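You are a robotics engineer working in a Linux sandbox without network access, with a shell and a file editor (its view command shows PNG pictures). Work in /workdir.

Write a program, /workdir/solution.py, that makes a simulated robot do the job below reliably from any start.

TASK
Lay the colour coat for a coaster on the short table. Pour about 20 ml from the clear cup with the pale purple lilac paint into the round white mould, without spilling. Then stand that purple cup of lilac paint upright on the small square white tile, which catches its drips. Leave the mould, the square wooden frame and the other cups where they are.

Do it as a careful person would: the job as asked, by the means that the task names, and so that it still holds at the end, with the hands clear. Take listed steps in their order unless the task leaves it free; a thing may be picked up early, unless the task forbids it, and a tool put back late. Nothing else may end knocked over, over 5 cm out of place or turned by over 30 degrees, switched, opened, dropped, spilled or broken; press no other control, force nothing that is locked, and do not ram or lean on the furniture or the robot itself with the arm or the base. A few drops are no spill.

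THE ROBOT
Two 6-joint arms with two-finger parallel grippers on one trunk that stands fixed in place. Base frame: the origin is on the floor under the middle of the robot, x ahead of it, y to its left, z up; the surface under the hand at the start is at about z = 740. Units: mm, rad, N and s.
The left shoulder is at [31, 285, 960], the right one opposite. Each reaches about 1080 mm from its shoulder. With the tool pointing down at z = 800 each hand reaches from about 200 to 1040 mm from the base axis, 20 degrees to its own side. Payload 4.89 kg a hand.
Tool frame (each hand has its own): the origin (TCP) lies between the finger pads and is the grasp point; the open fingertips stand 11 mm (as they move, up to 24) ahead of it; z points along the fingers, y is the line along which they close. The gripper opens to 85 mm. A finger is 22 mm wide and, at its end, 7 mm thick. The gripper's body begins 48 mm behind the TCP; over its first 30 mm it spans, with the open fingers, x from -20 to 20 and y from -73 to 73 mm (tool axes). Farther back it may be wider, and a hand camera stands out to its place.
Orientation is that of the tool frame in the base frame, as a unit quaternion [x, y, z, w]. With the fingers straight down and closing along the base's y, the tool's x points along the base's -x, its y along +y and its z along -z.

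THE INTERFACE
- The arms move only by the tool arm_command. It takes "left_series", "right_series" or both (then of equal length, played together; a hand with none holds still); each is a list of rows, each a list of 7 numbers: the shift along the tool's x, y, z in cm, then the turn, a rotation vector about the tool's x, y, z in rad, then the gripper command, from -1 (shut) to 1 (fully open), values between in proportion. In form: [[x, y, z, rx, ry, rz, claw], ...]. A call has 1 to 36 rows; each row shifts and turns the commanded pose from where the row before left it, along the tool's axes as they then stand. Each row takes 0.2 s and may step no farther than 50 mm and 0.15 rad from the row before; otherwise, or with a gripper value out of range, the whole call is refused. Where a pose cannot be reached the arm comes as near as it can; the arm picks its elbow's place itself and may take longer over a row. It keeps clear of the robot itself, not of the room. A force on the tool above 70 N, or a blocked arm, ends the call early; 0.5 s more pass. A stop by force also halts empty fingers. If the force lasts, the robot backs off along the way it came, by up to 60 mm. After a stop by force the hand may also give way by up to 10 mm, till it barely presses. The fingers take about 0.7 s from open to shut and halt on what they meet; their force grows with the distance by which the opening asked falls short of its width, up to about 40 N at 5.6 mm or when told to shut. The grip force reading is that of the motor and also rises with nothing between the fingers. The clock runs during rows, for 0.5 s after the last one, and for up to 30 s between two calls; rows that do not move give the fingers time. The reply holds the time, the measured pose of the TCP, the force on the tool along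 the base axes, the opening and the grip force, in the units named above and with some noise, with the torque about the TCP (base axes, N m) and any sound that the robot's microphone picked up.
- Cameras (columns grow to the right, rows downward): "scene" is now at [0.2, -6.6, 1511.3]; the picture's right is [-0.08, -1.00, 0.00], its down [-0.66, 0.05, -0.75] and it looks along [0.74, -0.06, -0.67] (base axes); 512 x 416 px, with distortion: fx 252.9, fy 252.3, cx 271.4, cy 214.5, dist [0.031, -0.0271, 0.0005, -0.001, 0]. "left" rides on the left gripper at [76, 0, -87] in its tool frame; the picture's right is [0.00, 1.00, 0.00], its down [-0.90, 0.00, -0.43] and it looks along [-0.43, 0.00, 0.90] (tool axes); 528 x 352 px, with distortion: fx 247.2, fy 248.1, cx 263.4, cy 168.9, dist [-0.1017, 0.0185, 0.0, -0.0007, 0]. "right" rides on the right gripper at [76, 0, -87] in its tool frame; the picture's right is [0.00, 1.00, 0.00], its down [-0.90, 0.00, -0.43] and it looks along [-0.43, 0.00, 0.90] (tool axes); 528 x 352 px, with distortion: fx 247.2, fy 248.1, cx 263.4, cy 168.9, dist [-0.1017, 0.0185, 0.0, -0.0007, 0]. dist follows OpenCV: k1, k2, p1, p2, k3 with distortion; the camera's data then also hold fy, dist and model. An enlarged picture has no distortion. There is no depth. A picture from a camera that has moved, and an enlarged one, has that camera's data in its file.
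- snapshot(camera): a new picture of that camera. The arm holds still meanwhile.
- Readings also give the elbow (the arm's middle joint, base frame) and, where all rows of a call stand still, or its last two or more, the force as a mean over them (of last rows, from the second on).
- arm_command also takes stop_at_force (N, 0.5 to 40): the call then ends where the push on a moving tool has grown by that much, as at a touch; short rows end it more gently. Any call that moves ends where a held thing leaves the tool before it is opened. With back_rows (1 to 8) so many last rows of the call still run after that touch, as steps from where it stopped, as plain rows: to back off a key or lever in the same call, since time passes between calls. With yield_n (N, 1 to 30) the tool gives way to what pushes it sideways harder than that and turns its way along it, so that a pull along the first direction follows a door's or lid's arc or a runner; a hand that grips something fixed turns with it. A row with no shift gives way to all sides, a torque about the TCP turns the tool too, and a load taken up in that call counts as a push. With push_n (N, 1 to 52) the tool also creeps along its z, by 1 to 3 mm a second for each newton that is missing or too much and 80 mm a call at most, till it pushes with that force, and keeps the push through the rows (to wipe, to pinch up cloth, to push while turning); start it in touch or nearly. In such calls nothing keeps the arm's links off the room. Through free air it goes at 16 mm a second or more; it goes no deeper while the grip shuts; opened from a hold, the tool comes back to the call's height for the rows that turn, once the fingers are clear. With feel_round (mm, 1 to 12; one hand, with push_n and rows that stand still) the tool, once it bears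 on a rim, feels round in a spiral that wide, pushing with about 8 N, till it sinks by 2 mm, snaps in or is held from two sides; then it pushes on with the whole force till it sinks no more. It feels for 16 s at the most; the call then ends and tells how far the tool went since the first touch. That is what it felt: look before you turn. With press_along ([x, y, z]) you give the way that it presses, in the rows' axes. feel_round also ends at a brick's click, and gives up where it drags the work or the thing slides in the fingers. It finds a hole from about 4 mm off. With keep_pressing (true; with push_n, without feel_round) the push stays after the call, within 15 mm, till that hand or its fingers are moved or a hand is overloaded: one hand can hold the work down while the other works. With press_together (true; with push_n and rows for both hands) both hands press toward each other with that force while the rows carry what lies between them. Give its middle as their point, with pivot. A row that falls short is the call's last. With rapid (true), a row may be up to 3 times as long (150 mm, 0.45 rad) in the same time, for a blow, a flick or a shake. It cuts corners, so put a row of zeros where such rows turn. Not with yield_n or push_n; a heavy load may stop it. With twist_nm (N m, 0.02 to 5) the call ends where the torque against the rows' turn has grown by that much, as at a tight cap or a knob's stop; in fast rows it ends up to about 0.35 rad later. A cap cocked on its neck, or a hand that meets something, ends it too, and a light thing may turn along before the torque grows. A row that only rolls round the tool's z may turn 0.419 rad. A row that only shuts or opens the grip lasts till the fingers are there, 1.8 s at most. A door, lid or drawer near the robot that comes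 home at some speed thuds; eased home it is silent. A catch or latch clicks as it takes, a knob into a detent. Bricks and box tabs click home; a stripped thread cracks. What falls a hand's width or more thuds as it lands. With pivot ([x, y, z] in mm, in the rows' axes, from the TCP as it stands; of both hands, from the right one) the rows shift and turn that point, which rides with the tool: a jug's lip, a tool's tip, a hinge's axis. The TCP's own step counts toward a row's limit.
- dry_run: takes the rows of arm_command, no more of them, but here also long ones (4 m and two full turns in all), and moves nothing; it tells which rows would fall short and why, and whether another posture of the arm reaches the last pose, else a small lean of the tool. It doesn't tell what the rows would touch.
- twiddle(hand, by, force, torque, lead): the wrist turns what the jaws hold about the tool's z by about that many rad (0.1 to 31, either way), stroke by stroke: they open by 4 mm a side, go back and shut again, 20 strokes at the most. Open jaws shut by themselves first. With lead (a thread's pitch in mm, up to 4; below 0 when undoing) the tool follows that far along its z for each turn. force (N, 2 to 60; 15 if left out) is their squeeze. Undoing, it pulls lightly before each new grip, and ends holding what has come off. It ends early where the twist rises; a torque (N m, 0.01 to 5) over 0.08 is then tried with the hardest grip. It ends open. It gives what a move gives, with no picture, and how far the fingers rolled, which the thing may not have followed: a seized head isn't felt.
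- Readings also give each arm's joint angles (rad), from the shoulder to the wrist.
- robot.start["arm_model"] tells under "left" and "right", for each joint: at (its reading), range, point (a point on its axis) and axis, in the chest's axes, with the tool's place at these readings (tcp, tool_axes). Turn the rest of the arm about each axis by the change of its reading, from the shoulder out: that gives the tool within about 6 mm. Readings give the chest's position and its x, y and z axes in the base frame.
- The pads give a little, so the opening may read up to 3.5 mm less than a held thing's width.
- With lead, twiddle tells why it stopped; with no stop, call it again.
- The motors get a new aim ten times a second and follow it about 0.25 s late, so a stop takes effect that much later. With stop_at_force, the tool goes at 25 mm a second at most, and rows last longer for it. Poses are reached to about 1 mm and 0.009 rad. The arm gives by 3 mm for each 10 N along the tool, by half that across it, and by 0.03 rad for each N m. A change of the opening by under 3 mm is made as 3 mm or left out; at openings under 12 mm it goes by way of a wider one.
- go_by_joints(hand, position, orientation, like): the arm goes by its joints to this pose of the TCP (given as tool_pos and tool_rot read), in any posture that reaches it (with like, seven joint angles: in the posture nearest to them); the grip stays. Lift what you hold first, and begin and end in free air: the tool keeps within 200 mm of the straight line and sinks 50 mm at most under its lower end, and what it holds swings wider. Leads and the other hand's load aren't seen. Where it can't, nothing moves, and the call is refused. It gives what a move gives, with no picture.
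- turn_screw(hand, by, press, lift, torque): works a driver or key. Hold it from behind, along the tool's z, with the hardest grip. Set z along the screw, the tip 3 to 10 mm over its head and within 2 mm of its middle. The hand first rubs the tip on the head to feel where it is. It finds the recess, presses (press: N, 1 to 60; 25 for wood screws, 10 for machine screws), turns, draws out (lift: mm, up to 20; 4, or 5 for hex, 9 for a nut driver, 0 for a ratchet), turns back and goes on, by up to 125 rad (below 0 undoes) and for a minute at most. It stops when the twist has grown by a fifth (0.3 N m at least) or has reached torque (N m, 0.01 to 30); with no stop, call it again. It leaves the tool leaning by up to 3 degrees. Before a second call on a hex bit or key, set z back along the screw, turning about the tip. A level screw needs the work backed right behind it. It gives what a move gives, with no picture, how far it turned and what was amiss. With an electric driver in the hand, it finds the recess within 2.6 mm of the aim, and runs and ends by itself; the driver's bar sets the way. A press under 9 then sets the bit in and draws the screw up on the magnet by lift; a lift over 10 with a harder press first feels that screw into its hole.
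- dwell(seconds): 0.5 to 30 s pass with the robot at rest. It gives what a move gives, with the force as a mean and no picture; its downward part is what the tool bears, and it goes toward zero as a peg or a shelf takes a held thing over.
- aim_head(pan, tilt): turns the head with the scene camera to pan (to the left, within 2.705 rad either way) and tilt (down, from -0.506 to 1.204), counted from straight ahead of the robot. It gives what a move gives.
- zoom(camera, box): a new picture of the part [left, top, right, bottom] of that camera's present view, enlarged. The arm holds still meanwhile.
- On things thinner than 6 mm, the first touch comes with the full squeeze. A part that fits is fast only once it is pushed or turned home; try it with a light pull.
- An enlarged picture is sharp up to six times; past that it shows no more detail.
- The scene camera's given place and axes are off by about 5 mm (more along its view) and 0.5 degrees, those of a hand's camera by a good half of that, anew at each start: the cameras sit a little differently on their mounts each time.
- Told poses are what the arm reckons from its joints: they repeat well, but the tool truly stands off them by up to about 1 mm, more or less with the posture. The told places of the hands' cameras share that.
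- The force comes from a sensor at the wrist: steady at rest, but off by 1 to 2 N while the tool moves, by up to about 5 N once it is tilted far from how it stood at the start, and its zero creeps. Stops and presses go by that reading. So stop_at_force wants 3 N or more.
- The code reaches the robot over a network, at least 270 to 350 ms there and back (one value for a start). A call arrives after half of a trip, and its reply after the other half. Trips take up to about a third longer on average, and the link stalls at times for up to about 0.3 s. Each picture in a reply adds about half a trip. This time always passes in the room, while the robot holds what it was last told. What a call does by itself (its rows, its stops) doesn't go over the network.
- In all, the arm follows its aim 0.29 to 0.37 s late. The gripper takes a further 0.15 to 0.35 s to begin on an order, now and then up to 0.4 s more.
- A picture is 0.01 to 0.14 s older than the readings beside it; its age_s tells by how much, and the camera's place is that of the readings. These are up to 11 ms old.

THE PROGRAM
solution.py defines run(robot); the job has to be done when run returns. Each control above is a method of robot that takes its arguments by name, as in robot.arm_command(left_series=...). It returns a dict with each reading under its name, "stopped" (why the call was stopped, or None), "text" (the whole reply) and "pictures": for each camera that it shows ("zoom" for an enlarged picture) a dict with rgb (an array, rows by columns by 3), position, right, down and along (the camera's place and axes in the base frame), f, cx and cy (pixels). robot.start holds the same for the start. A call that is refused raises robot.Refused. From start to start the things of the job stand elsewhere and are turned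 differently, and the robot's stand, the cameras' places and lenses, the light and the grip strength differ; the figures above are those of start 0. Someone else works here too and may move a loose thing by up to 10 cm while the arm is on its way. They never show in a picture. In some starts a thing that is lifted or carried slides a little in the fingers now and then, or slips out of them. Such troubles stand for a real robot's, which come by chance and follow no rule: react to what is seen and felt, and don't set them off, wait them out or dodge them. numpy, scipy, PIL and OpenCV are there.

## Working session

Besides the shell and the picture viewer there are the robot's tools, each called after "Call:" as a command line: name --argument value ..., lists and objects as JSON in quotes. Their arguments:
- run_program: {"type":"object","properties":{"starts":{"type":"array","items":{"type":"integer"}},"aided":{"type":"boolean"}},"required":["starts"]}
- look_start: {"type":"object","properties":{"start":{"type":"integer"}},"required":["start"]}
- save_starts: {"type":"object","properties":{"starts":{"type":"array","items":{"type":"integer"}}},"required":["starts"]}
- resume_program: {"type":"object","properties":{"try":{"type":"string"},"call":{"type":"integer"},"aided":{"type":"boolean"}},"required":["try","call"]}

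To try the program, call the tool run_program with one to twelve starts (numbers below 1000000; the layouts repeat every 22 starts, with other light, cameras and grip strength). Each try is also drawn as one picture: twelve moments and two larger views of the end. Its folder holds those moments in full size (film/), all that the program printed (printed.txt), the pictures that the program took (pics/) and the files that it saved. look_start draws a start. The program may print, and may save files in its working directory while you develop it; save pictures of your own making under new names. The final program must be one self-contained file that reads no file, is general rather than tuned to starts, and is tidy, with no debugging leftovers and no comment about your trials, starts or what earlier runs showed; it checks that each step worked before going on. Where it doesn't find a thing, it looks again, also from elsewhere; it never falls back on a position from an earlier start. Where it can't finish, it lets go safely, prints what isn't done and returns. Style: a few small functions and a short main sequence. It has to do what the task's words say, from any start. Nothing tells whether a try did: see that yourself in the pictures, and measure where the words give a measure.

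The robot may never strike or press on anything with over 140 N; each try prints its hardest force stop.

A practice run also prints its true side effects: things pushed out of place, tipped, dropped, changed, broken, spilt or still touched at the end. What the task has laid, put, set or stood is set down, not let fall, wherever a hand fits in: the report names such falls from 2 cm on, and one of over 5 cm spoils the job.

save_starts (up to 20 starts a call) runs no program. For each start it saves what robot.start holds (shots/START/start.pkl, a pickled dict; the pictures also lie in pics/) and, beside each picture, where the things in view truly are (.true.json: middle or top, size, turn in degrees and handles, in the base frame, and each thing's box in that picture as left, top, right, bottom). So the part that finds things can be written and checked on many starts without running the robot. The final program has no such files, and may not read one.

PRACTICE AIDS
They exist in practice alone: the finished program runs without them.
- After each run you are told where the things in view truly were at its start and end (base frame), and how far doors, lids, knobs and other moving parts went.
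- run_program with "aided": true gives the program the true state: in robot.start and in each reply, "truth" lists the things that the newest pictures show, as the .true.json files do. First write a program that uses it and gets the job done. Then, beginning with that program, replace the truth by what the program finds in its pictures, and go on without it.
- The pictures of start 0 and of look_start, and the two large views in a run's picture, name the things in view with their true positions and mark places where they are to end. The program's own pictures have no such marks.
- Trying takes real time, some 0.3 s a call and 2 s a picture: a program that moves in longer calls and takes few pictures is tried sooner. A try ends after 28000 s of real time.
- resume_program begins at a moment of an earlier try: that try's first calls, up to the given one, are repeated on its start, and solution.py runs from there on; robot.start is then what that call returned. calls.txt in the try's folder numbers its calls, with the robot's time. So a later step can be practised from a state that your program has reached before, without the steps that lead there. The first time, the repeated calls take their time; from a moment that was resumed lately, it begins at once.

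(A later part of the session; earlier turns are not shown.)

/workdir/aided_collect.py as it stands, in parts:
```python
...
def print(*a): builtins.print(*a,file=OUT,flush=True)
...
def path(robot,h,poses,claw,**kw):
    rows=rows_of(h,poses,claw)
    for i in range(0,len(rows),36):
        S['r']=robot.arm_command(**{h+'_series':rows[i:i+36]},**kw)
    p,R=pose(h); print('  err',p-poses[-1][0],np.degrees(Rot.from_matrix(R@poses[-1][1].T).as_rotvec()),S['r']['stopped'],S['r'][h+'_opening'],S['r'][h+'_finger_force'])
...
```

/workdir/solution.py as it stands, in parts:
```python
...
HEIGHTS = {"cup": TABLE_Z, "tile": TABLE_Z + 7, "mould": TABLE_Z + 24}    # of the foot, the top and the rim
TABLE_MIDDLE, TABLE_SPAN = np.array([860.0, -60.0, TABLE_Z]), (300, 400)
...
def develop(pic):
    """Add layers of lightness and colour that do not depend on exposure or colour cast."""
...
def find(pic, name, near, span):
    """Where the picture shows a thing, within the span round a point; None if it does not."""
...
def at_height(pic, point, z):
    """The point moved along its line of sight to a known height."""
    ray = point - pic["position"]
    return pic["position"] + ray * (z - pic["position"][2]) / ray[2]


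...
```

```bash
cd /workdir && cat solution.py | sed -n 1,400p
```

```text
"""Pour about 20 ml of lilac paint into the mould, then stand the cup on the tile.

Things are found by laying their outlines over the pictures. One hand pours while the other
hand's camera watches the puddle grow; the level in the cup serves as a check on the amount.
"""
import cv2
import numpy as np
from scipy import ndimage
from scipy.optimize import differential_evolution
from scipy.spatial.transform import Rotation

# Lengths are in mm, volumes in ml, forces in N and angles in rad.
UP = np.array([0.0, 0.0, 1.0])
DEG = np.pi / 180
TABLE_Z = 740.0
HEIGHTS = {"cup": TABLE_Z, "tile": TABLE_Z + 7, "mould": TABLE_Z + 24}    # of the foot, the top and the rim
TABLE_MIDDLE, TABLE_SPAN = np.array([860.0, -60.0, TABLE_Z]), (300, 400)
TILE_HALF, MOULD_R = 50.0, 54.0
PUDDLE_DEPTH, PUDDLE_BELOW_RIM = 4.45, 17.0
FLOOR_R, FLOOR_H, TAPER, WALL = 21.6, 1.0, 0.106, 1.0       # the cup's body
RIM_R, RIM_H, RIM_THICK = 34.4, 85.5, 2.2       # the cup's rim
GRIP_H, OPEN, SNUG = 64.0, 85.0, 57.0           # SNUG holds the cup, which is not quite round, however it turns
GRIP_FORCE, LEAST_FORCE = 6.5, 4.0              # a hard grip drives the tapered cup upward, or cracks it
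MOST_SLIDE = 14.0                               # with more, the cup is gripped afresh before it is tipped
CARRY_Z, OVER_CUPS_Z = TABLE_Z + 45, TABLE_Z + 105
WANTED, ENOUGH, TOO_MUCH = 20.0, 17.5, 24.0
RUN_ON = 0.5                                    # what still flows while the cup is turned back
WRIST_BACK, WRIST_REACH = 242.0, 892.0          # the wrist's distance from the TCP, and at most from the shoulder
HAND_OUTLINE = np.array([[x, side * y, 0] for x, y in ((33, 0), (5, 45), (-45, 65), (-125, 15)) for side in (1, -1)])


class Unfinished(Exception):
    """A step could not be done."""


class StartOver(Exception):
    """The cup has to be picked up afresh."""


# ---------------------------------------------------------------- geometry

def unit(v):
    return v / (np.linalg.norm(v, axis=-1, keepdims=True) + 1e-9)


def way(angle):
    """The level direction at this angle from straight ahead."""
    return np.stack([np.cos(angle), np.sin(angle), 0.0 * angle], axis=-1)


def apart(a, b):
    return np.linalg.norm((a - b)[..., :2], axis=-1)


def facing(heading, dip=45 * DEG):
    """The tool's axes for a heading. With the fingers at 45 degrees, the hand's camera sees the cup from the side."""
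    y, z = way(heading + np.pi / 2), np.cos(dip) * way(heading) - np.sin(dip) * UP
    return np.column_stack([np.cross(y, z), y, z])


def rotation(vector):
    return Rotation.from_rotvec(vector).as_matrix()


def eased(count):
    """Fractions of a way that is begun and ended softly."""
    return (1 - np.cos(np.linspace(0, np.pi, count + 1)[1:])) / 2


def grid(middle, span, pitch):
    x, y = np.meshgrid(*(np.arange(-s, s + 0.1, pitch) for s in span))
    return middle + np.stack([x, y, 0 * x], axis=-1)


def volume(level):
    bottom = FLOOR_R - WALL
    top = bottom + TAPER * (level - FLOOR_H)
    return np.pi / (3 * TAPER) * (top ** 3 - bottom ** 3) / 1000


def tilt_leaving(paint):
    """The tilt from which this much of the thick paint stays in the cup."""
    return (74.2 - (paint - 26) / 2.4) * DEG


# ---------------------------------------------------------------- pictures

def project(pic, points):
    rays = points - pic["position"]
    depth = np.maximum(rays @ pic["along"], 1.0)
    x, y = rays @ pic["right"] / depth, rays @ pic["down"] / depth
    k1, k2 = pic.get("dist", (0, 0))[:2]
    r2 = np.minimum(x * x + y * y, 2.5)
    bend = 1 + k1 * r2 + k2 * r2 * r2
    return np.stack([pic["cx"] + pic["f"] * x * bend, pic["cy"] + pic.get("fy", pic["f"]) * y * bend], axis=-1)


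def sample(layer, pixels):
    return cv2.remap(layer, pixels.astype(np.float32), None, cv2.INTER_LINEAR, borderValue=np.nan)


def develop(pic):
    """Add layers of lightness and colour that do not depend on exposure or colour cast."""
    logs = np.log(cv2.GaussianBlur(pic["rgb"].astype(np.float32), (0, 0), 0.8) + 25)
    light = logs.mean(axis=-1)
    colour = logs - light[..., None]
    grey = (np.abs(colour[..., 1]) < 0.04) & (np.ptp(colour, axis=-1) < 0.25) & (light > np.percentile(light, 30))
    if grey.any():
        colour = colour - np.median(colour[grey], axis=0)
    r, g, b = np.moveaxis(colour, -1, 0)
    lilac = (r + b) / 2 - g - 3 * (r - b - 0.08).clip(0) - 2 * (np.abs(r - g - 0.11) - 0.11).clip(0)
    vivid = np.maximum(np.ptp(colour, axis=-1), 2 * (r - g))
    return dict(pic, light=light, blue=b - g + 0.3 * light, lilac=lilac.clip(-0.02), vivid=vivid)


def edge(pic, layer, curves, gap, scale):
    """The rise (-1 to 1) of a layer across each point of the curves, within a gap in mm."""
    pixels = project(pic, curves)
    reach = np.maximum(gap * pic["f"] / np.linalg.norm(curves - pic["position"], axis=-1, keepdims=True), 1.1)
    across = unit(np.gradient(pixels, axis=-2))[..., ::-1] * [1, -1] * reach
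    rise = sample(pic[layer], pixels + across) - sample(pic[layer], pixels - across)
    return np.tanh(np.nan_to_num(rise) / scale)


def shade(pic, layer, points):
    """A layer's values at each row of points, in rising order; nought outside the picture."""
    return np.sort(np.nan_to_num(sample(layer, project(pic, points))), axis=-1)


def climb(score, middle, reach):
    """The best parameters within reach of the middle, and their score."""
    best = differential_evolution(lambda x: -score(x.T), np.c_[middle - reach, middle + reach], strategy="rand1bin",
                                  popsize=20, maxiter=4 * len(middle) ** 2, mutation=(0.4, 0.8), recombination=0.95,
                                  tol=0, seed=0, polish=False, vectorized=True, updating="deferred")
    return best.x, -best.fun


# ---------------------------------------------------------------- outlines

def cup_outline(eye, foot, axis, level):
    """The edges of the paint and of the rim as seen from the eye, for many cups at once."""
    height = ((eye - foot) * axis).sum(axis=-1, keepdims=True)
    flat = eye - foot - height * axis
    front = unit(flat)
    side = np.cross(axis, front)
    r0 = FLOOR_R - TAPER * FLOOR_H
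    limb = np.arccos(np.minimum((r0 + TAPER * height) / np.linalg.norm(flat, axis=-1, keepdims=True), 0.9))

    def ring(angle, z, radius=None):
        radius = r0 + TAPER * z if radius is None else radius
        parts = ((radius * np.cos(angle), front), (radius * np.sin(angle), side), (z, axis))
        return foot[:, None] + sum(np.asarray(size)[..., None] * along[:, None] for size, along in parts)

    def surface(angle):
        slope = (front[:, 2:] * np.cos(angle) + side[:, 2:] * np.sin(angle)) / axis[:, 2:]
        return (level[:, None] - slope * r0) / (1 + TAPER * slope)

    turn, rise = np.linspace(-1, 1, 28), np.linspace(0.1, 0.9, 12)
    near, far = 0.95 * limb * turn, np.pi + (np.pi - limb) * turn
    paint = (ring(near, FLOOR_H), ring(limb, surface(limb) * rise), ring(far, surface(far)),
             ring(-limb, surface(-limb) * rise[::-1]))
    under = RIM_H - RIM_THICK
    rim = (ring(-near, RIM_H, RIM_R), ring(near, under, RIM_R), ring(far[:, ::-1], under, RIM_R))
    return paint, ring(near, surface(near)), rim


def paint_score(pic, outline, gap):
    paint, meniscus, _ = outline
    rises = [edge(pic, "lilac", curve, gap, 0.1) for curve in paint] + [edge(pic, "blue", meniscus, gap, 0.1)]
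    return np.hstack(rises).mean(axis=-1)


def rim_score(pic, outline, gap):
    return np.hstack([edge(pic, "light", curve, gap, 0.3) for curve in outline[2]]).clip(0).mean(axis=-1)


def cup_score(pic, places, levels, gap):
    outline = cup_outline(pic["position"], places, UP + 0 * places, levels)
    middle = outline[1].mean(axis=1, keepdims=True)
    inside = shade(pic, pic["lilac"], middle + 0.6 * (np.hstack(outline[0])[:, ::5] - middle))
    return paint_score(pic, outline, gap) * np.clip(inside[:, 4] / 0.12, 0, 1)


def mould_score(pic, places, walls, gap):
    circle = way(np.linspace(0, 2 * np.pi, 64))
    outer = edge(pic, "light", places[:, None] + (MOULD_R + 1) * circle, gap, 0.15)
    inner = edge(pic, "light", places[:, None] + (MOULD_R - walls)[:, None, None] * circle[::-1], gap, 0.15)
    return (0.7 * outer + 0.3 * inner).mean(axis=-1)


def tile_score(pic, places, turns, gap):
    out = turns[:, None] + np.arange(4) * np.pi / 2
    along = np.linspace(-0.9, 0.9, 14)[:, None] * way(out + np.pi / 2)[:, :, None]
    sides = TILE_HALF * (way(out)[:, :, None] + along)
    rises = np.hstack([edge(pic, "light", places[:, None] + sides[:, k], gap, 0.12) for k in range(4)])
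    border = sides[:, :, 1::3].reshape(len(places), -1, 3)
    inside, outside = (shade(pic, pic["light"], places[:, None] + size * border) for size in (0.7, 1.3))
    return rises.mean(axis=-1) * np.clip((inside[:, 8] - outside[:, 13]) / 0.06, 0, 1)


# For each thing: its score, the first guesses and the play of its shape parameter, and the least score.
THINGS = {"cup": (cup_score, (17.0, 27.0), 6.0, 0.5),
          "mould": (mould_score, (3.0,), 1.5, 0.44),
          "tile": (tile_score, np.arange(0, 90, 15) * DEG, 10 * DEG, 0.52)}


def find(pic, name, near, span):
    """Where the picture shows a thing, within the span round a point; None if it does not."""
    score, shapes, play, least = THINGS[name]
    places = grid(near, span, 5.0)
    rough = np.array([[score(pic, row, np.full(len(row), shape), 5.0) for row in places] for shape in shapes])
    best = rough.max(axis=0)
    peaks = np.argwhere(best == ndimage.maximum_filter(best, 7))
    fits = []
    for i, j in sorted(peaks, key=lambda peak: -best[tuple(peak)])[:4]:
        guess = np.r_[places[i, j], shapes[rough[:, i, j].argmax()]]
        guess, _ = climb(lambda x: score(pic, x[:, :3], x[:, 3], 2.5), guess, np.array([10, 10, 8, play]))
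        fits.append(climb(lambda x: score(pic, x[:, :3], x[:, 3], 1.0), guess, np.array([3, 3, 3, play / 3])))
    fit, quality = max(fits, key=lambda pair: pair[1])
    return fit[:3] if quality >= least else None


def find_held_cup(pic, place, turn):
    """The foot and axis of the cup in a hand at this pose, and the paint in it (None if the fit is poor)."""
    def cups(x):
        axis = unit(np.c_[x[:, 3:5], np.ones(len(x))]) @ frame.T
        return place + x[:, :3] @ frame.T - GRIP_H * axis, axis

    def score(x, gap):
        outline = cup_outline(pic["position"], *cups(x), x[:, 5])
        return 0.6 * paint_score(pic, outline, gap) + 0.4 * rim_score(pic, outline, gap)

    frame = turn @ facing(0.0).T
    fit, _ = climb(lambda x: score(x, 1.5), np.array([5, 0, -12, 0, 0, 22]), np.array([19, 6, 27, 0.45, 0.13, 14]))
    fit, quality = climb(lambda x: score(x, 0.5), fit, np.array([12, 3, 5, 0.18, 0.06, 4]))
    (foot,), (axis,) = cups(fit[None])
    return foot, axis, volume(fit[5]) if quality > 0.35 else None


def bluish_lines(pic, blur):
    """A layer that marks thin lines which are bluer than what lies beside them, as the clear cup's rim is."""
    r, g, b = np.moveaxis(np.log(cv2.GaussianBlur(pic["rgb"].astype(np.float32), (0, 0), 1.8) + 25), -1, 0)
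    disc = cv2.getStructuringElement(cv2.MORPH_ELLIPSE, (11, 11))
    lines = cv2.morphologyEx(0.75 * g + 0.25 * b - r, cv2.MORPH_TOPHAT, disc)
    lines = np.tanh((lines - np.median(lines)).clip(0) / 0.02)
    return cv2.GaussianBlur(lines, (0, 0), blur) - 0.7 * cv2.GaussianBlur(lines, (0, 0), 3 * blur)


def find_fallen_cup(pics, near):
    """The foot and axis of a cup that may stand, lean or lie near a place, from its rim; None if it is not there."""
    def score(x, layers):
        tip = rotation(np.c_[x[:, 3:], np.zeros(len(x))])
        rim = x[:, None, :3] + (RIM_R - 1) * way(np.arange(0, 360, 9) * DEG) @ tip.transpose(0, 2, 1)
        return np.mean([shade(pic, layer, rim) for pic, layer in zip(pics, layers)], axis=(0, 2))

    x, y, z, tilt, course = np.random.default_rng(0).uniform(
        [-55, -55, -2, 0, 0], [55, 55, 26, 85 * DEG, 360 * DEG], (100000, 5)).T
    tips = tilt[:, None] * way(course)
    axes = rotation(tips)[:, :, 2]
    feet = np.c_[near[0] + x, near[1] + y, TABLE_Z + z + FLOOR_R * np.sin(tilt)]
    paint = (feet + 12 * axes - 5 * UP).reshape(-1, 100, 3)
    wet = np.all([sample(pic["lilac"], project(pic, paint)).ravel() > 0.06 for pic in pics], axis=0)
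    guesses = np.c_[feet + (RIM_H - 1) * axes, tips[:, :2]][wet][:30000]
    if not len(guesses):
        return None, None
    rough, fine = ([bluish_lines(pic, blur) for pic in pics] for blur in (4.0, 1.5))
    fit, quality = max((climb(lambda x: score(x, fine), guess, np.array([8, 8, 8, 0.3, 0.3]))
                        for guess in guesses[np.argsort(-score(guesses, rough))[:10]]), key=lambda pair: pair[1])
    axis = rotation(np.r_[fit[3:], 0])[:, 2]
    return (fit[:3] - (RIM_H - 1) * axis, axis) if quality > 0.22 else (None, None)


def at_height(pic, point, z):
    """The point moved along its line of sight to a known height."""
    ray = point - pic["position"]
    return pic["position"] + ray * (z - pic["position"][2]) / ray[2]


def other_cups(pic):
    """Points on the table where strongly coloured paint stands."""
    places = grid(TABLE_MIDDLE + 22 * UP, TABLE_SPAN, 4.0)
    vivid = sample(pic["vivid"], project(pic, places)) > 0.75
    return places[ndimage.binary_opening(vivid, iterations=2)]


def see_puddle(pic, mould):
    """The paint in the mould, by the area that it covers, and its offset from the middle; None if the mould is gone."""
    if mould is None or mould_score(pic, mould[None], np.array([3.5]), 1.5)[0] < 0.33:
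        return None, None
    floor = grid(mould - PUDDLE_BELOW_RIM * UP, (MOULD_R, MOULD_R), 0.5)
    lilac = np.nan_to_num(sample(pic["lilac"], project(pic, floor)))
    off_middle = apart(floor, mould)
    least = max(0.06, 0.6 * np.percentile(lilac[off_middle < 25], 90))
    patches, _ = ndimage.label(ndimage.binary_opening((lilac > least) & (off_middle < MOULD_R - 6), iterations=3))
    central = patches[(patches > 0) & (off_middle < 25)]
    if not central.size:
        return 0.0, np.zeros(3)
    wet = np.zeros(patches.shape, np.uint8)
    outline = cv2.convexHull(np.argwhere(patches.T == np.bincount(central).argmax()))       # takes in the glints
    cv2.fillConvexPoly(wet, outline, 1)
    return wet.sum() * 0.25 * PUDDLE_DEPTH / 1000, (floor[wet > 0].mean(axis=0) - mould) * [1, 1, 0]


def enlarge(robot, camera, pic, point, radius):
    """A close view of a ball of this radius round a point of the picture."""
    size = np.array(pic["rgb"].shape[1::-1])
    half = size * min(radius * pic["f"] / np.linalg.norm(point - pic["position"]) / size[1], 0.5)
    middle = np.clip(project(pic, point), half, size - half)
    return robot.zoom(camera=camera, box=np.r_[middle - half, middle + half].tolist())["pictures"]["zoom"]


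# ---------------------------------------------------------------- the arm

class Arm:
    """One arm with its gripper, its camera and the cup that it may hold."""

    def __init__(self, robot, side):
        self.robot, self.side, self.state = robot, side, robot.start
        self.sign = 1 if side == "left" else -1
        self.shoulder = np.array(robot.start["arm_model"][side]["point"][0])
        self.width = OPEN
        self.foot = self.axis = None        # the held cup, in tool axes
        self.paint = None                   # the paint in it, if it was made out at the last look
        self.left_at = None                 # where the cup last left the hand, unless it was put back
        self.lens_shift = np.zeros(3)       # how far the camera is from its told place, in tool axes

    def read(self, name):
        return self.state[f"{self.side}_{name}"]

    def pose(self):
        return np.array(self.read("tool_pos")), Rotation.from_quat(self.read("tool_rot")).as_matrix()

    def heading(self):
        across = self.pose()[1][:, 1]
        return np.arctan2(-across[0], across[1])

    def bearing(self, place):
        return np.arctan2(place[1] - self.shoulder[1], place[0] - self.shoulder[0])

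    def overreach(self, place, turn):
        return apart(place - WRIST_BACK * turn[:, 2], self.shoulder) - WRIST_REACH

    def within_reach(self, place, turn):
        return place - max(self.overreach(place, turn), 0) * way(self.bearing(place)), turn

    def play(self, poses, **options):
        """Go through the poses, one row each."""
        for first in range(0, len(poses), 36):
            (place, turn), rows = self.pose(), []
            for next_place, next_turn in poses[first:first + 36]:
                spin = Rotation.from_matrix(turn.T @ next_turn).as_rotvec()
                rows.append([*(turn.T @ (next_place - place) / 10).tolist(), *spin.tolist(), 2 * self.width / OPEN - 1])
                place, turn = next_place, next_turn
            self.state = self.robot.arm_command(**{f"{self.side}_series": rows}, **options)
            if self.state["stopped"]:
                return

    def follow(self, poses):
        """Go through the poses in free air, then renew a slack grip; False if the cup's sliding cut that short."""
        self.play(poses)
        stop = self.state["stopped"]
        if stop and "held thing" not in stop:
            raise Unfinished(f"the {self.side} hand met something ({stop})")
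        self.keep_hold()
        return not stop

    def head_for(self, place, turn):
        """Go straight toward a pose, starting and stopping softly; True if the hand got there."""
        stride, twist = (45, 0.13) if self.foot is None else (18, 0.08)
        start, start_turn = self.pose()
        spin = Rotation.from_matrix(start_turn.T @ turn).as_rotvec()
        rows = 2 + int(np.pi / 2 * max(np.linalg.norm(place - start) / stride, np.linalg.norm(spin) / twist))
        whole_way = self.follow([(start + (place - start) * s, start_turn @ rotation(spin * s)) for s in eased(rows)])
        return whole_way and np.linalg.norm(self.pose()[0] - place) < 6

    def move(self, place, turn):
        if not any(self.head_for(place, turn) for _ in range(4)):
            raise Unfinished(f"the {self.side} hand could not get to {place.round()}")

    def draw_aside(self):
        """Rise over the cups and leave the head's view."""
        place, turn = self.pose()
        aside = np.array([550.0, 460.0 * self.sign, 1050.0])
        if self.foot is not None:
            self.bring(np.r_[self.cup_foot()[:2], OVER_CUPS_Z], self.heading())
            self.bring(np.array([680.0, 340.0 * self.sign, OVER_CUPS_Z]), 0.0)
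        elif np.linalg.norm(place - aside) > 6:
            if place[2] < OVER_CUPS_Z + GRIP_H:
                self.move(np.r_[place[:2], OVER_CUPS_Z + GRIP_H], turn)
            self.move(aside, facing(0.0, 90 * DEG))

    def grip(self, width):
        self.width = width
        self.play([self.pose()] * 4)

    def squeeze(self, force):
        """Close by small steps until the fingers press so hard; False if there is nothing between them."""
        while self.width > SNUG or self.read("finger_force") < force:
            if self.width < 2 * FLOOR_R + 6:
                return False
```

```bash
cd /workdir && cat solution.py | sed -n 400,770p
```

```text
                return False
            self.grip(min(self.width - 3, SNUG + 6))
        return True

    def keep_hold(self):
        if self.foot is not None and not self.squeeze(LEAST_FORCE):
            self.release()
            raise StartOver("it slipped out of the fingers")

    def release(self):
        """Open and back away along the fingers."""
        if self.foot is not None:
            self.left_at = self.cup_foot()
        self.foot = self.axis = None
        self.grip(OPEN)
        place, turn = self.pose()
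        self.move(place - 130 * turn[:, 2], turn)

    def holding(self, foot, heading, tip=None):
        """The pose that brings the held cup's foot as near to a place as it can get, upright or else tipped so."""
        righting = np.cross(facing(heading) @ self.axis, UP)
        if tip is None:
            tip, righting = np.eye(3), righting.clip(-5 * DEG, 5 * DEG)     # more would bring the wrist too low
        turn = tip @ rotation(righting) @ facing(heading)
        return self.within_reach(foot - turn @ self.foot, turn)

    def cup_foot(self):
        place, turn = self.pose()
        return place + turn @ self.foot

    def slide(self):
        """How far the cup has shifted and swivelled between the fingers."""
        return np.linalg.norm(self.foot + GRIP_H * self.axis) + 40 * np.linalg.norm(facing(0.0) @ self.axis - UP)

    def corrected(self, pic):
        return develop(dict(pic, position=pic["position"] + self.pose()[1] @ self.lens_shift))

    def view(self):
        return self.corrected(self.robot.snapshot(camera=self.side)["pictures"][self.side])

    def look(self, point, radius, view=None):
        """A close picture from the hand, round a point of its view."""
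        return self.corrected(enlarge(self.robot, self.side, view or self.view(), point, radius))

    def see_cup(self, ground=None):
        """Note how the cup sits between the fingers. The first one seen on a known ground trues the camera's place."""
        for _ in range(3):
            (place, turn), pic = self.pose(), self.view()
            foot, axis, self.paint = find_held_cup(pic, place, turn)
            if self.paint:
                if ground and not self.lens_shift.any():
                    shift = at_height(pic, foot, ground) - foot
                    self.lens_shift, foot = turn.T @ shift, foot + shift
                self.foot, self.axis = turn.T @ (foot - place), turn.T @ axis
                return True
            self.state = self.robot.dwell(seconds=3)
            self.keep_hold()
        return False

    def bring(self, foot, heading):
        """Take the upright cup's foot straight to a place. If the cup slides on the way, lift it clear first."""
        for _ in range(3):
            before = self.foot
            arrived = self.head_for(*self.holding(foot, heading))
            self.see_cup()
            if arrived and np.linalg.norm(self.foot - before) < 7:
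                return
            now = self.cup_foot()
            self.move(*self.holding(np.r_[now[:2], max(now[2], foot[2])], self.heading()))
        self.move(*self.holding(foot, heading))


# ---------------------------------------------------------------- the table

class Table:
    """What is known of the things on the table and of the pouring."""

    def __init__(self, robot, arms):
        self.robot, self.arms = robot, arms
        self.places = {}
        self.cups = None        # where the other cups' paint is
        self.home = None        # where the lilac cup was first gripped
        self.full = None        # the paint in it then
        self.poured = 0.0

    def room(self, points):
        """How far the points keep from the other cups' paint."""
        return apart(np.reshape(points, (-1, 1, 3)), self.cups).min(initial=np.inf)

    def spot(self, pic, name, near, span):
        """Note a thing's place if the picture shows it, clear of the other cups."""
        height = max(near[2], HEIGHTS[name])
        seen = find(pic, name, np.r_[near[:2], height], span)
        if seen is None or self.room(at_height(pic, seen, height)) < 30:
            return False
        self.places[name] = at_height(pic, seen, height)
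        return True

    def views(self):
        """Pictures of the whole table: from several turns of the head, then from the free hands."""
        for pan, tilt, shift in ((-0.06, 0.73, 0), (0.2, 0.7, 100), (-0.3, 0.8, -100)):
            self.robot.aim_head(pan=pan, tilt=tilt)
            wide = self.robot.snapshot(camera="scene")["pictures"]["scene"]
            yield develop(enlarge(self.robot, "scene", wide, TABLE_MIDDLE + [-40, shift, 0], 380))
        for arm in self.arms:
            if arm.foot is None:
                arm.move(np.array([620.0, 120.0 * arm.sign, 1080.0]), facing(0.0, 70 * DEG))
                pic = arm.look(TABLE_MIDDLE, 330)
                arm.draw_aside()
                yield pic

    def survey(self, names):
        """Clear the view and look for these things until all are found."""
        for arm in self.arms:
            arm.draw_aside()
        for number, pic in enumerate(self.views()):
            if number == 0:
                self.cups = other_cups(pic)
            names = [name for name in names if not self.spot(pic, name, TABLE_MIDDLE, TABLE_SPAN)]
            if not names:
                return
        raise Unfinished(f"found no {' and no '.join(names)}")


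def best_heading(arm, table, place):
    """The heading that leaves the hand room and reach at a place, and its merit."""
    def merit(heading):
        room = table.room(place + HAND_OUTLINE @ rotation(heading * UP).T)
        return min(room, 35) - 5 * abs(heading) - 2 * max(arm.overreach(place, facing(heading)) + 20, 0)

    heading = max(arm.bearing(place) + np.array([0, -5, 5, -10, 10, -20, 20]) * DEG, key=merit)
    return heading, merit(heading)


def carry(arm, table, foot, heading):
    """Take the upright cup to a place: low over the table, or over the other cups where they are in the way."""
    start, start_heading = arm.cup_foot(), arm.heading()
    if apart(start, foot) > 15:
        swept = [start + s * (foot - start) + HAND_OUTLINE @ rotation((s * heading + (1 - s) * start_heading) * UP).T
                 for s in np.linspace(0, 1, 20)]
        height = CARRY_Z if table.room(swept) > 15 and start[2] < OVER_CUPS_Z - 15 else OVER_CUPS_Z
        for place, course in ((start, start_heading), (foot, heading)):
            if abs(place[2] - height) > 15:
                arm.bring(np.r_[place[:2], height], course)
    arm.bring(foot, heading)


def home_in(arm, table, name, go_to):
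    """Go to a thing and look, until it is where it is expected. If the hand does not see it, look from elsewhere."""
    for _ in range(6):
        expected = table.places[name]
        go_to(expected)
        if not table.spot(arm.look(expected, 85), name, expected, (50, 50)):
            table.survey([name])
            go_to(table.places[name])
        if apart(table.places[name], expected) < 18:
            return
    raise Unfinished(f"could not close in on the {name}")


# ---------------------------------------------------------------- the steps

def choose_arm(table):
    """The arm with the most room and reach at the cup and at the tile."""
    places = table.places["cup"], table.places["tile"]
    return max(table.arms, key=lambda arm: sum(best_heading(arm, table, place)[1] for place in places))


def pick_up(arm, table):
    """Slide the open fingers round the cup, watching that it stays put, then grip it."""
    def stand_off(cup, back):
        turn = facing(best_heading(arm, table, cup)[0])
        arm.move(cup + GRIP_H * UP - back * turn[:, 2], turn)

    def closes_in(back):
        cup = table.places["cup"]
        stand_off(cup, back)
        if table.spot(arm.look(cup + 15 * UP, 50), "cup", cup, (15, 15)) and apart(table.places["cup"], cup) < 6:
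            return True
        stand_off(cup, 140)
        return False

    for _ in range(4):
        home_in(arm, table, "cup", lambda cup: stand_off(cup, 140))
        if closes_in(70) and closes_in(0):
            if arm.squeeze(GRIP_FORCE) and arm.see_cup(ground=table.places["cup"][2]):
                if table.full is None:
                    table.home, table.full = table.places["cup"], arm.paint
                return
            arm.release()
    raise Unfinished("could not grip the cup")


def look_round(arm, near):
    """Three close pictures of a place, from different sides."""
    for swing, dip in ((-25, 55), (25, 55), (0, 80)):
        turn = facing(arm.bearing(near) + swing * DEG, dip * DEG)
        arm.move(*arm.within_reach(near - 170 * turn[:, 2], turn))
        yield arm.look(near, 100)


def gather_up(arm, table):
    """Take the cup from where it left the hand, however it lies, and turn it upright; False if it is not there."""
    near = np.r_[arm.left_at[:2], CARRY_Z]
    foot, axis = find_fallen_cup(list(look_round(arm, near)), near)
    if foot is None:
        return False
    grip, lean, heading = foot + GRIP_H * axis, np.arccos(axis[2]), best_heading(arm, table, foot)[0]
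    if lean < 30 * DEG:
        (place, turn), dips = arm.within_reach(grip, facing(heading)), ()
    else:       # from above, across its length
        place, turn, dips = grip, facing(np.arctan2(axis[1], axis[0]), min(45 * DEG + lean, 105 * DEG)), (90, 45)
    for back in (130, 20, 0):
        arm.move(place - back * turn[:, 2], turn)
    if not arm.squeeze(GRIP_FORCE):
        arm.release()
        raise StartOver("the fingers missed it")
    arm.foot, arm.axis = turn.T @ (foot - place), turn.T @ axis
    above = np.r_[(place + 20 * axis)[:2], CARRY_Z + GRIP_H + 10]
    for turn in (turn, *(facing(heading, dip * DEG) for dip in dips)):
        arm.move(*arm.within_reach(above, turn))
    if not arm.see_cup():
        raise StartOver("it is not seen in the hand")
    return True


def pouring_pose(arm, aim, tilt):
    """The pose with the cup tipped between its far side and a finger, and its lip over the aim."""
    heading = arm.bearing(aim) - arm.sign * 30 * DEG
    outward = way(heading - arm.sign * 60 * DEG)
    tip = rotation(np.cross(UP, outward) * tilt)
    lip = aim + max(14 + (RIM_H + 12) * np.cos(tilt) - 10 * np.sin(tilt), 34) * UP
    return arm.holding(lip - tip @ (32 * outward + RIM_H * UP), heading, tip)


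def watch_mould(arm, watcher, table):
    """Bring the cup and the free hand's camera over the mould; give a function that tells the paint in the mould."""
    def go_to(mould):
        if apart(arm.cup_foot(), mould) > 55:
            watcher.draw_aside()
        carry(arm, table, mould + [-20, 25 * arm.sign, 48], 0.0)
        watcher.move(mould + [0, 155 * watcher.sign, 265], facing(-watcher.sign * 90 * DEG, 90 * DEG))

    home_in(watcher, table, "mould", go_to)
    mould, view = table.places["mould"], watcher.view()
    seen = find(watcher.look(mould, 62, view), "mould", mould, (15, 15))
    return lambda: see_puddle(watcher.look(mould, 62, view), seen)


def tip_to(arm, aim, tilt):
    """Turn the cup about its lip to this tilt; False if that was cut short."""
    now = np.arccos(min((arm.pose()[1] @ arm.axis)[2], 1.0))
    rows = 1 + int(abs(tilt - now) / (3 * DEG))
    return arm.follow([pouring_pose(arm, aim, now + (tilt - now) * s) for s in eased(rows)])


def run_paint(arm, table, puddle, seen, steepest):
    """Tip the cup a little further whenever the flow slackens, until the puddle has grown by what is missing."""
    aim = mould = table.places["mould"]
    tilt, unseen = tilt_leaving(table.full - seen) - 4 * DEG, table.poured - seen
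    arm.move(*pouring_pose(arm, aim, 0.0))
    while tilt < steepest and table.poured < WANTED - RUN_ON and tip_to(arm, aim, tilt):
        before, (seen, offset) = seen, puddle()
        if seen is None:
            break
        table.poured = seen + unseen
        slack, step = (1.4, 0.8) if table.poured < WANTED - RUN_ON - 4 else (0.5, 0.5)
        if seen - before < slack:
            tilt += step * DEG
        if 0.5 < seen < 8:
            aim = mould + np.clip(aim - mould - 0.3 * offset, -14, 14)      # keep the puddle off the mould's wall
    if not any(tip_to(arm, aim, 0.0) for _ in range(3)):
        raise Unfinished("could not turn the cup upright")


def pour(arm, table):
    """Pour under the free hand's camera, then check the amount by the puddle and by the level in the cup."""
    watcher = next(other for other in table.arms if other is not arm)
    for go in range(6):
        puddle = watch_mould(arm, watcher, table)
        seen, _ = puddle()
        if seen is None:
            continue
        if arm.paint and (go or table.poured):
            table.poured = np.clip(seen, table.full - arm.paint - 5, table.full - arm.paint + 5)
        else:
            table.poured = seen
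        if table.poured >= ENOUGH:
            return watcher.draw_aside()
        if not arm.paint or arm.slide() > MOST_SLIDE:
            raise StartOver("it has slid too far to be poured from")
        run_paint(arm, table, puddle, seen, tilt_leaving(table.full - WANTED) + (4 + 2 * go) * DEG)
    raise Unfinished("could not pour enough")


def set_down(arm, table, place):
    """Lower the cup until it is felt to stand on a place, then let go. A touch that comes early is tried again."""
    heading = best_heading(arm, table, place)[0]
    carry(arm, table, place + 25 * UP, heading)
    for _ in range(3):
        heights = np.arange(arm.cup_foot()[2] - place[2] - 2, -9, -2)
        arm.play([arm.holding(place + height * UP, heading) for height in heights], stop_at_force=4)
        if arm.cup_foot()[2] < place[2] + 3:
            break
    arm.release()


def stand_on_tile(arm, table):
    """Stand the cup on the tile and see that it is there."""
    def hover(tile):
        heading = best_heading(arm, table, tile)[0]
        carry(arm, table, tile - 40 * way(heading) + 38 * UP, heading)

    home_in(arm, table, "tile", hover)
    tile = table.places["tile"]
    place, turn = arm.holding(tile, best_heading(arm, table, tile)[0])
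    if apart(place + turn @ arm.foot, tile) > 20:
        raise StartOver("this arm does not reach the tile")
    set_down(arm, table, tile)
    pic = arm.look(tile, 85)
    seen = all(table.spot(pic, name, tile, (50, 50)) for name in ("tile", "cup"))
    if not seen or apart(table.places["cup"], table.places["tile"]) > TILE_HALF - FLOOR_R:
        raise StartOver("it is not seen wholly on the tile")


def let_go(table):
    """Stand a held cup back where it was taken from and clear the hands."""
    for arm in sorted(table.arms, key=lambda arm: arm.foot is not None):
        try:
            if arm.foot is not None:
                set_down(arm, table, table.home)
                arm.left_at = None
            arm.draw_aside()
        except (Unfinished, StartOver, table.robot.Refused) as trouble:
            print(f"Trouble while clearing the {arm.side} hand: {trouble}.")


def do_job(table):
    arm = table.arms[0]
    for _ in range(8):
        try:
            if arm.left_at is None or not gather_up(arm, table):
                table.survey(["cup", "mould", "tile"])
                arm = choose_arm(table)
                pick_up(arm, table)
            if table.poured < ENOUGH:
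                pour(arm, table)
            stand_on_tile(arm, table)
            return arm.draw_aside()
        except StartOver as reason:
            print(f"Picking the cup up again: {reason}.")
            let_go(table)
    raise Unfinished("the cup would not stay in the hand or on the tile")


def run(robot):
    table = Table(robot, [Arm(robot, "left"), Arm(robot, "right")])
    try:
        do_job(table)
        print(f"Poured about {table.poured:.1f} ml; the cup stands on the tile.")
        if table.poured > TOO_MUCH:
            print(f"Not done as asked: that is well over {WANTED:.0f} ml.")
    except (Unfinished, robot.Refused) as trouble:
        print(f"Not done: {trouble}. The mould holds about {table.poured:.0f} ml and the cup is not on the tile.")
        let_go(table)
```

View /workdir/runs/037_start217/film.png

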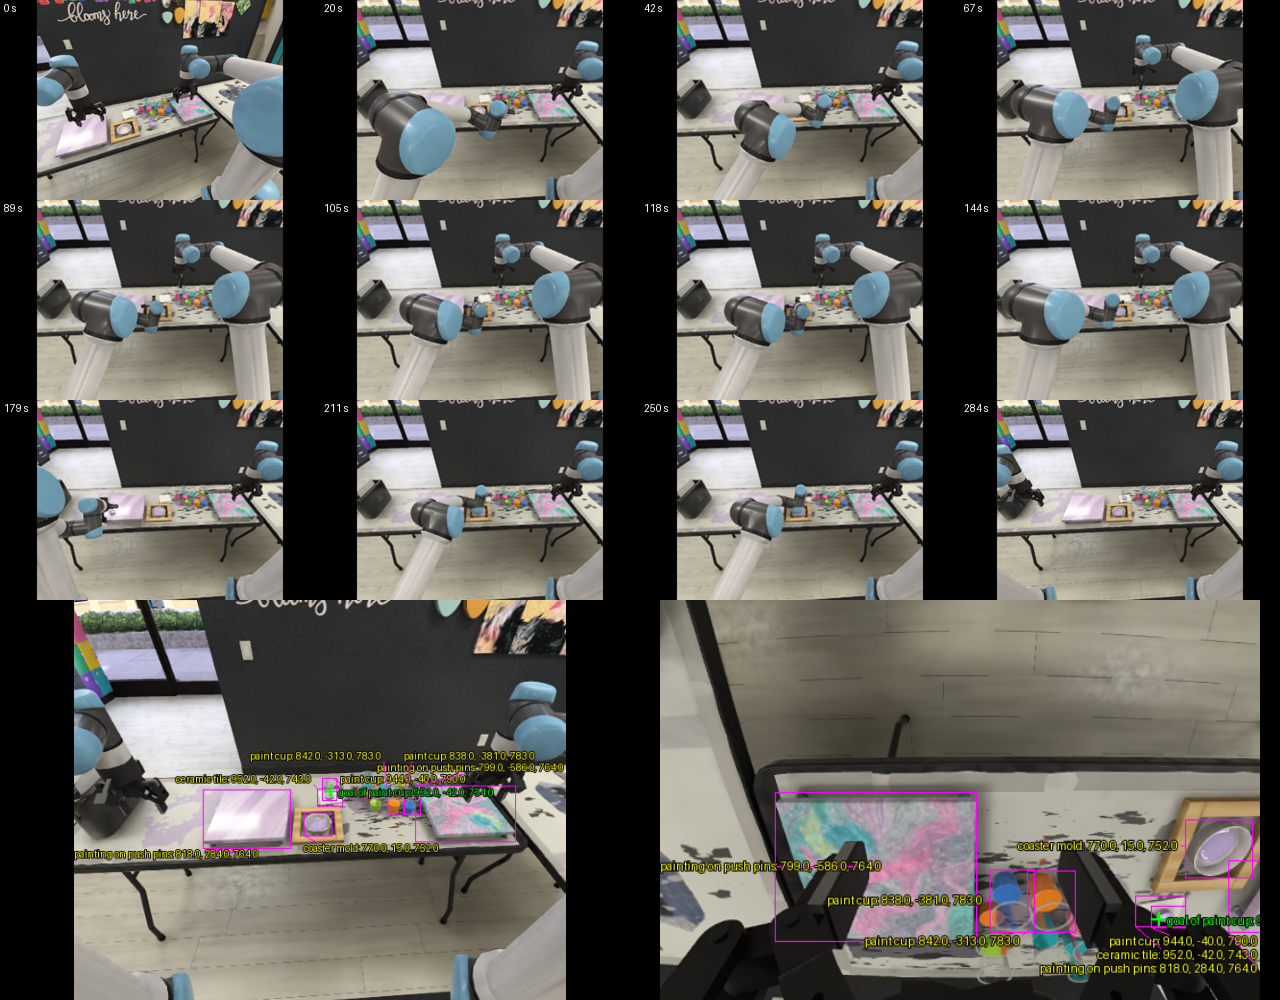

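```bash
cd /workdir && cut -c1-170 runs/037_start217/calls.txt | sed -n 85,200p; ls runs/037_start217/pics | grep png | tail -30
```

```text
85 123.0 s zoom
86 124.4 s arm_command
87 124.7 s zoom
88 126.1 s arm_command
89 126.4 s zoom
90 127.8 s arm_command
91 128.1 s zoom
92 134.7 s arm_command
93 140.1 s arm_command
94 140.4 s snapshot
95 143.6 s arm_command
96 143.9 s snapshot
97 146.9 s arm_command
98 147.2 s snapshot
99 147.7 s zoom
100 148.9 s snapshot
101 149.4 s zoom
102 150.1 s zoom
103 155.3 s arm_command
104 157.1 s arm_command
105 157.4 s snapshot
106 162.9 s arm_command
107 163.2 s snapshot
108 165.2 s snapshot
109 165.7 s zoom
110 169.1 s arm_command
111 169.4 s snapshot
112 179.1 s arm_command
113 180.5 s arm_command
114 180.8 s snapshot
115 183.8 s aim_head
116 184.1 s snapshot
117 184.5 s zoom
118 194.8 s arm_command
119 196.2 s arm_command
120 196.5 s snapshot
121 200.6 s arm_command
122 200.9 s snapshot
123 204.6 s arm_command
124 204.9 s snapshot
125 210.6 s arm_command
126 212.8 s arm_command
127 214.9 s arm_command
128 215.2 s snapshot
129 215.7 s zoom
130 218.9 s arm_command
131 224.1 s arm_command
132 229.0 s arm_command
133 229.3 s snapshot
134 229.8 s zoom
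135 233.4 s arm_command
136 233.7 s snapshot
137 234.1 s zoom
138 237.1 s arm_command
139 237.4 s snapshot
140 237.9 s zoom
141 242.3 s arm_command
142 244.2 s arm_command
143 245.6 s arm_command
144 247.8 s arm_command
145 249.9 s arm_command
146 251.7 s arm_command
147 253.9 s arm_command
148 254.2 s snapshot
149 258.1 s arm_command
150 258.3 s snapshot
151 260.2 s snapshot
152 260.7 s zoom
153 263.7 s arm_command
154 264.0 s snapshot
155 269.5 s arm_command
156 271.7 s arm_command
157 273.9 s arm_command
158 274.2 s snapshot
159 274.7 s zoom
160 278.6 s arm_command
161 284.0 s arm_command
118_zoom.png
119_right.png
120_zoom.png
121_zoom.png
125_left.png
127_left.png
128_left.png
130_zoom.png
132_left.png
136_left.png
138_scene.png
139_zoom.png
143_left.png
145_left.png
147_left.png
152_left.png
153_zoom.png
158_left.png
159_zoom.png
161_left.png
162_zoom.png
165_left.png
166_zoom.png
175_left.png
177_left.png
178_left.png
179_zoom.png
182_left.png
186_left.png
187_zoom.png
```

```bash
cd /workdir && python3 -c "
from PIL import Image, ImageDraw
names=['130_zoom','139_zoom','153_zoom','159_zoom','179_zoom','187_zoom']
ims=[Image.open(f'runs/037_start217/pics/{n}.png').convert('RGB') for n in names]
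W,H=520,350
out=Image.new('RGB',(W*3,H*2))
for i,(n,im) in enumerate(zip(names,ims)):
    im=im.copy(); im.thumbnail((W,H)); ImageDraw.Draw(im).text((4,4),n,fill=(255,255,0)); out.paste(im,((i%3)*W,(i//3)*H))
out.save('/tmp/m217.png')
"; ls; cat build.sh
```

```text
__pycache__
a.txt
aided.py
aided_collect.py
b.txt
build.sh
calib.py
creep.sh
dump.py
dumpprog.py
edit1.py
ev1.py
ev10.py
ev11.py
ev2.py
ev3.py
ev4.py
ev5.pkl
ev5.py
ev6.py
ev7.pkl
ev7.py
ev8.py
ev9.py
exphead.py
feas.py
harness.py
inhand.py
inhand2.py
kin.py
logs.py
m.png
m2.png
main.py
mont.py
old_part1.py
pics
puddle.py
r0.png
runs
sheet.py
shots
show.sh
solution.py
start0
t_blind.py
t_drop.py
t_drop2.py
t_moved.py
t_slip.py
v1.py
v2.py
v3.py
v4.py
v5.py
v6.py
v7.py
v8.py
vis.py
# build.sh dev | final
if [ "$1" = final ]; then grep -v '#DBG' main.py > solution.py; else cat main.py harness.py > solution.py; fi
python3 -m py_compile solution.py && wc -l solution.py
```

View /tmp/m217.png

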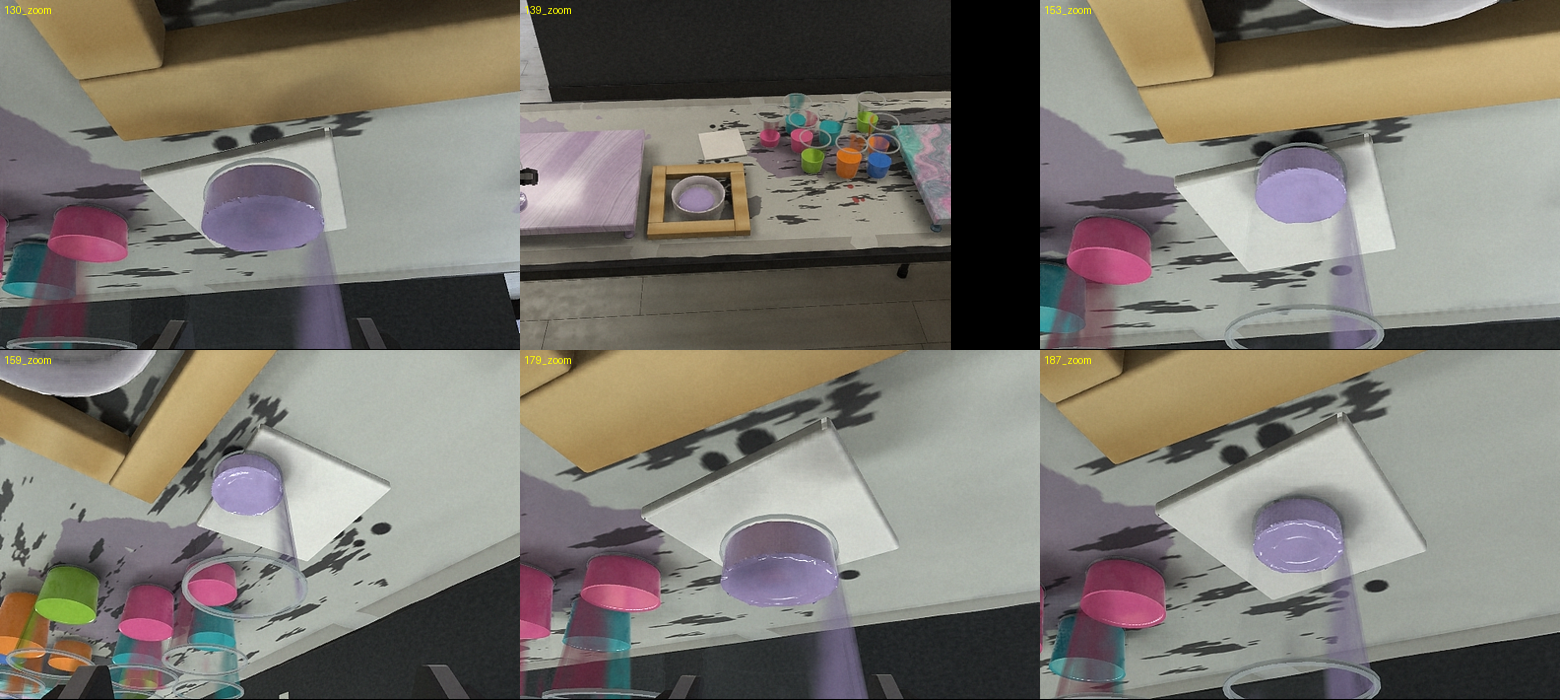

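```bash
cd /workdir && cat > /tmp/r217.py <<'EOF'
import sys, json, numpy as np
sys.path.insert(0,'/workdir')
from PIL import Image
import solution as S
def load(n, run='037_start217'):
    d=json.load(open(f'/workdir/runs/{run}/pics/{n}.json'))
    p={k:(np.array(v) if isinstance(v,list) else v) for k,v in d.items()}
    p['rgb']=np.array(Image.open(f'/workdir/runs/{run}/pics/{n}.png').convert('RGB'))
    return p
if __name__=='__main__':
    for n in ['006_zoom','139_zoom']:
        p=S.develop(load(n))
        for name in ('tile','mould','cup'):
            s=S.find(p,name,np.r_[S.TABLE_MIDDLE[:2],S.HEIGHTS[name]],S.TABLE_SPAN)
            print(n,name,s, None if s is None else S.at_height(p,s,S.HEIGHTS[name]))
    for n in ['130_zoom','153_zoom','179_zoom','187_zoom']:
        p=S.develop(load(n))
        s=S.find(p,'tile',np.array([952,-42,747.]),(50,50))
        print(n,p['position'],p['along'],s, None if s is None else S.at_height(p,s,747))
    for n in ['128_left','132_left','136_left','143_left','145_left','147_left','152_left','175_left','177_left','178_left','182_left','186_left']:
        p=load(n); print(n,p['position'],p['along'])
EOF
python3 /tmp/r217.py; cat runs/037_start217/pics/130_zoom.json; cat runs/037_start217/pics/128_left.json
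```

```text
006_zoom tile [933.16125457 -36.10551417 736.4034886 ] [920.40160165 -35.68009933 747.        ]
006_zoom mould [752.93299198  20.31075741 755.92917988] [744.88929107  20.04028678 764.        ]
006_zoom cup [ 708.64881259 -195.85020499  744.92470902] [ 713.20188157 -197.07676382  740.        ]
139_zoom tile [933.19207265 -36.11545285 736.29556803] [920.30383797 -35.68562792 747.        ]
139_zoom mould [755.18002993  20.44432156 753.27297016] [744.49470932  20.0842051  764.        ]
139_zoom cup None None
130_zoom [762.  -15.1 854.8] [ 0.9379 -0.1209 -0.3253] None None
153_zoom [705.6  -7.6 907.6] [ 0.9383 -0.1266 -0.3217] [955.66279119 -42.70610947 744.15053732] [951.30337281 -42.09409431 747.        ]
179_zoom [797.3  20.2 852. ] [ 0.8829 -0.3574 -0.3046] [956.13829527 -43.25732287 745.17140481] [953.41944512 -42.17111786 747.        ]
187_zoom [749.   39.8 904.8] [ 0.8813 -0.357  -0.3096] [956.02079672 -43.57792337 744.32204172] [952.56615994 -42.18656345 747.        ]
128_left [762.  -15.1 854.8] [ 0.9379 -0.1209 -0.3253]
132_left [761.9 -14.3 913.2] [ 0.9402 -0.1266 -0.3162]
136_left [560.5 339.3 915.6] [ 0.9453  0.0061 -0.3262]
143_left [760.5 -12.6 913.3] [ 0.9381 -0.1307 -0.3207]
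145_left [758.3 -13.8 854.7] [ 0.9389 -0.1227 -0.3217]
147_left [797.7 -19.3 840.4] [ 0.9407 -0.1233 -0.3159]
152_left [705.5  -7.6 907.6] [ 0.9383 -0.1266 -0.3216]
175_left [798.2 -19.2 865.7] [ 0.9336 -0.13   -0.334 ]
177_left [797.3  20.3 852. ] [ 0.8828 -0.3576 -0.3047]
178_left [797.3  20.2 852. ] [ 0.8829 -0.3575 -0.3046]
182_left [836.7   5.8 839. ] [ 0.8815 -0.3543 -0.3121]
186_left [749.   39.8 904.7] [ 0.8813 -0.3571 -0.3095]
{"position": [762.0, -15.1, 854.8], "right": [0.1384, 0.9899, 0.0313], "down": [0.3183, -0.0742, 0.9451], "along": [0.9379, -0.1209, -0.3253], "f": 365.6, "cx": 267.5, "cy": 276.1, "age_s": 0.108}{"position": [762.0, -15.1, 854.8], "right": [0.1384, 0.9899, 0.0312], "down": [0.3183, -0.0742, 0.9451], "along": [0.9379, -0.1209, -0.3253], "f": 247.2, "cx": 263.4, "cy": 168.9, "fy": 248.1, "dist": [-0.1017, 0.0185, 0.0, -0.0007, 0], "model": "radial", "age_s": 0.117}
```

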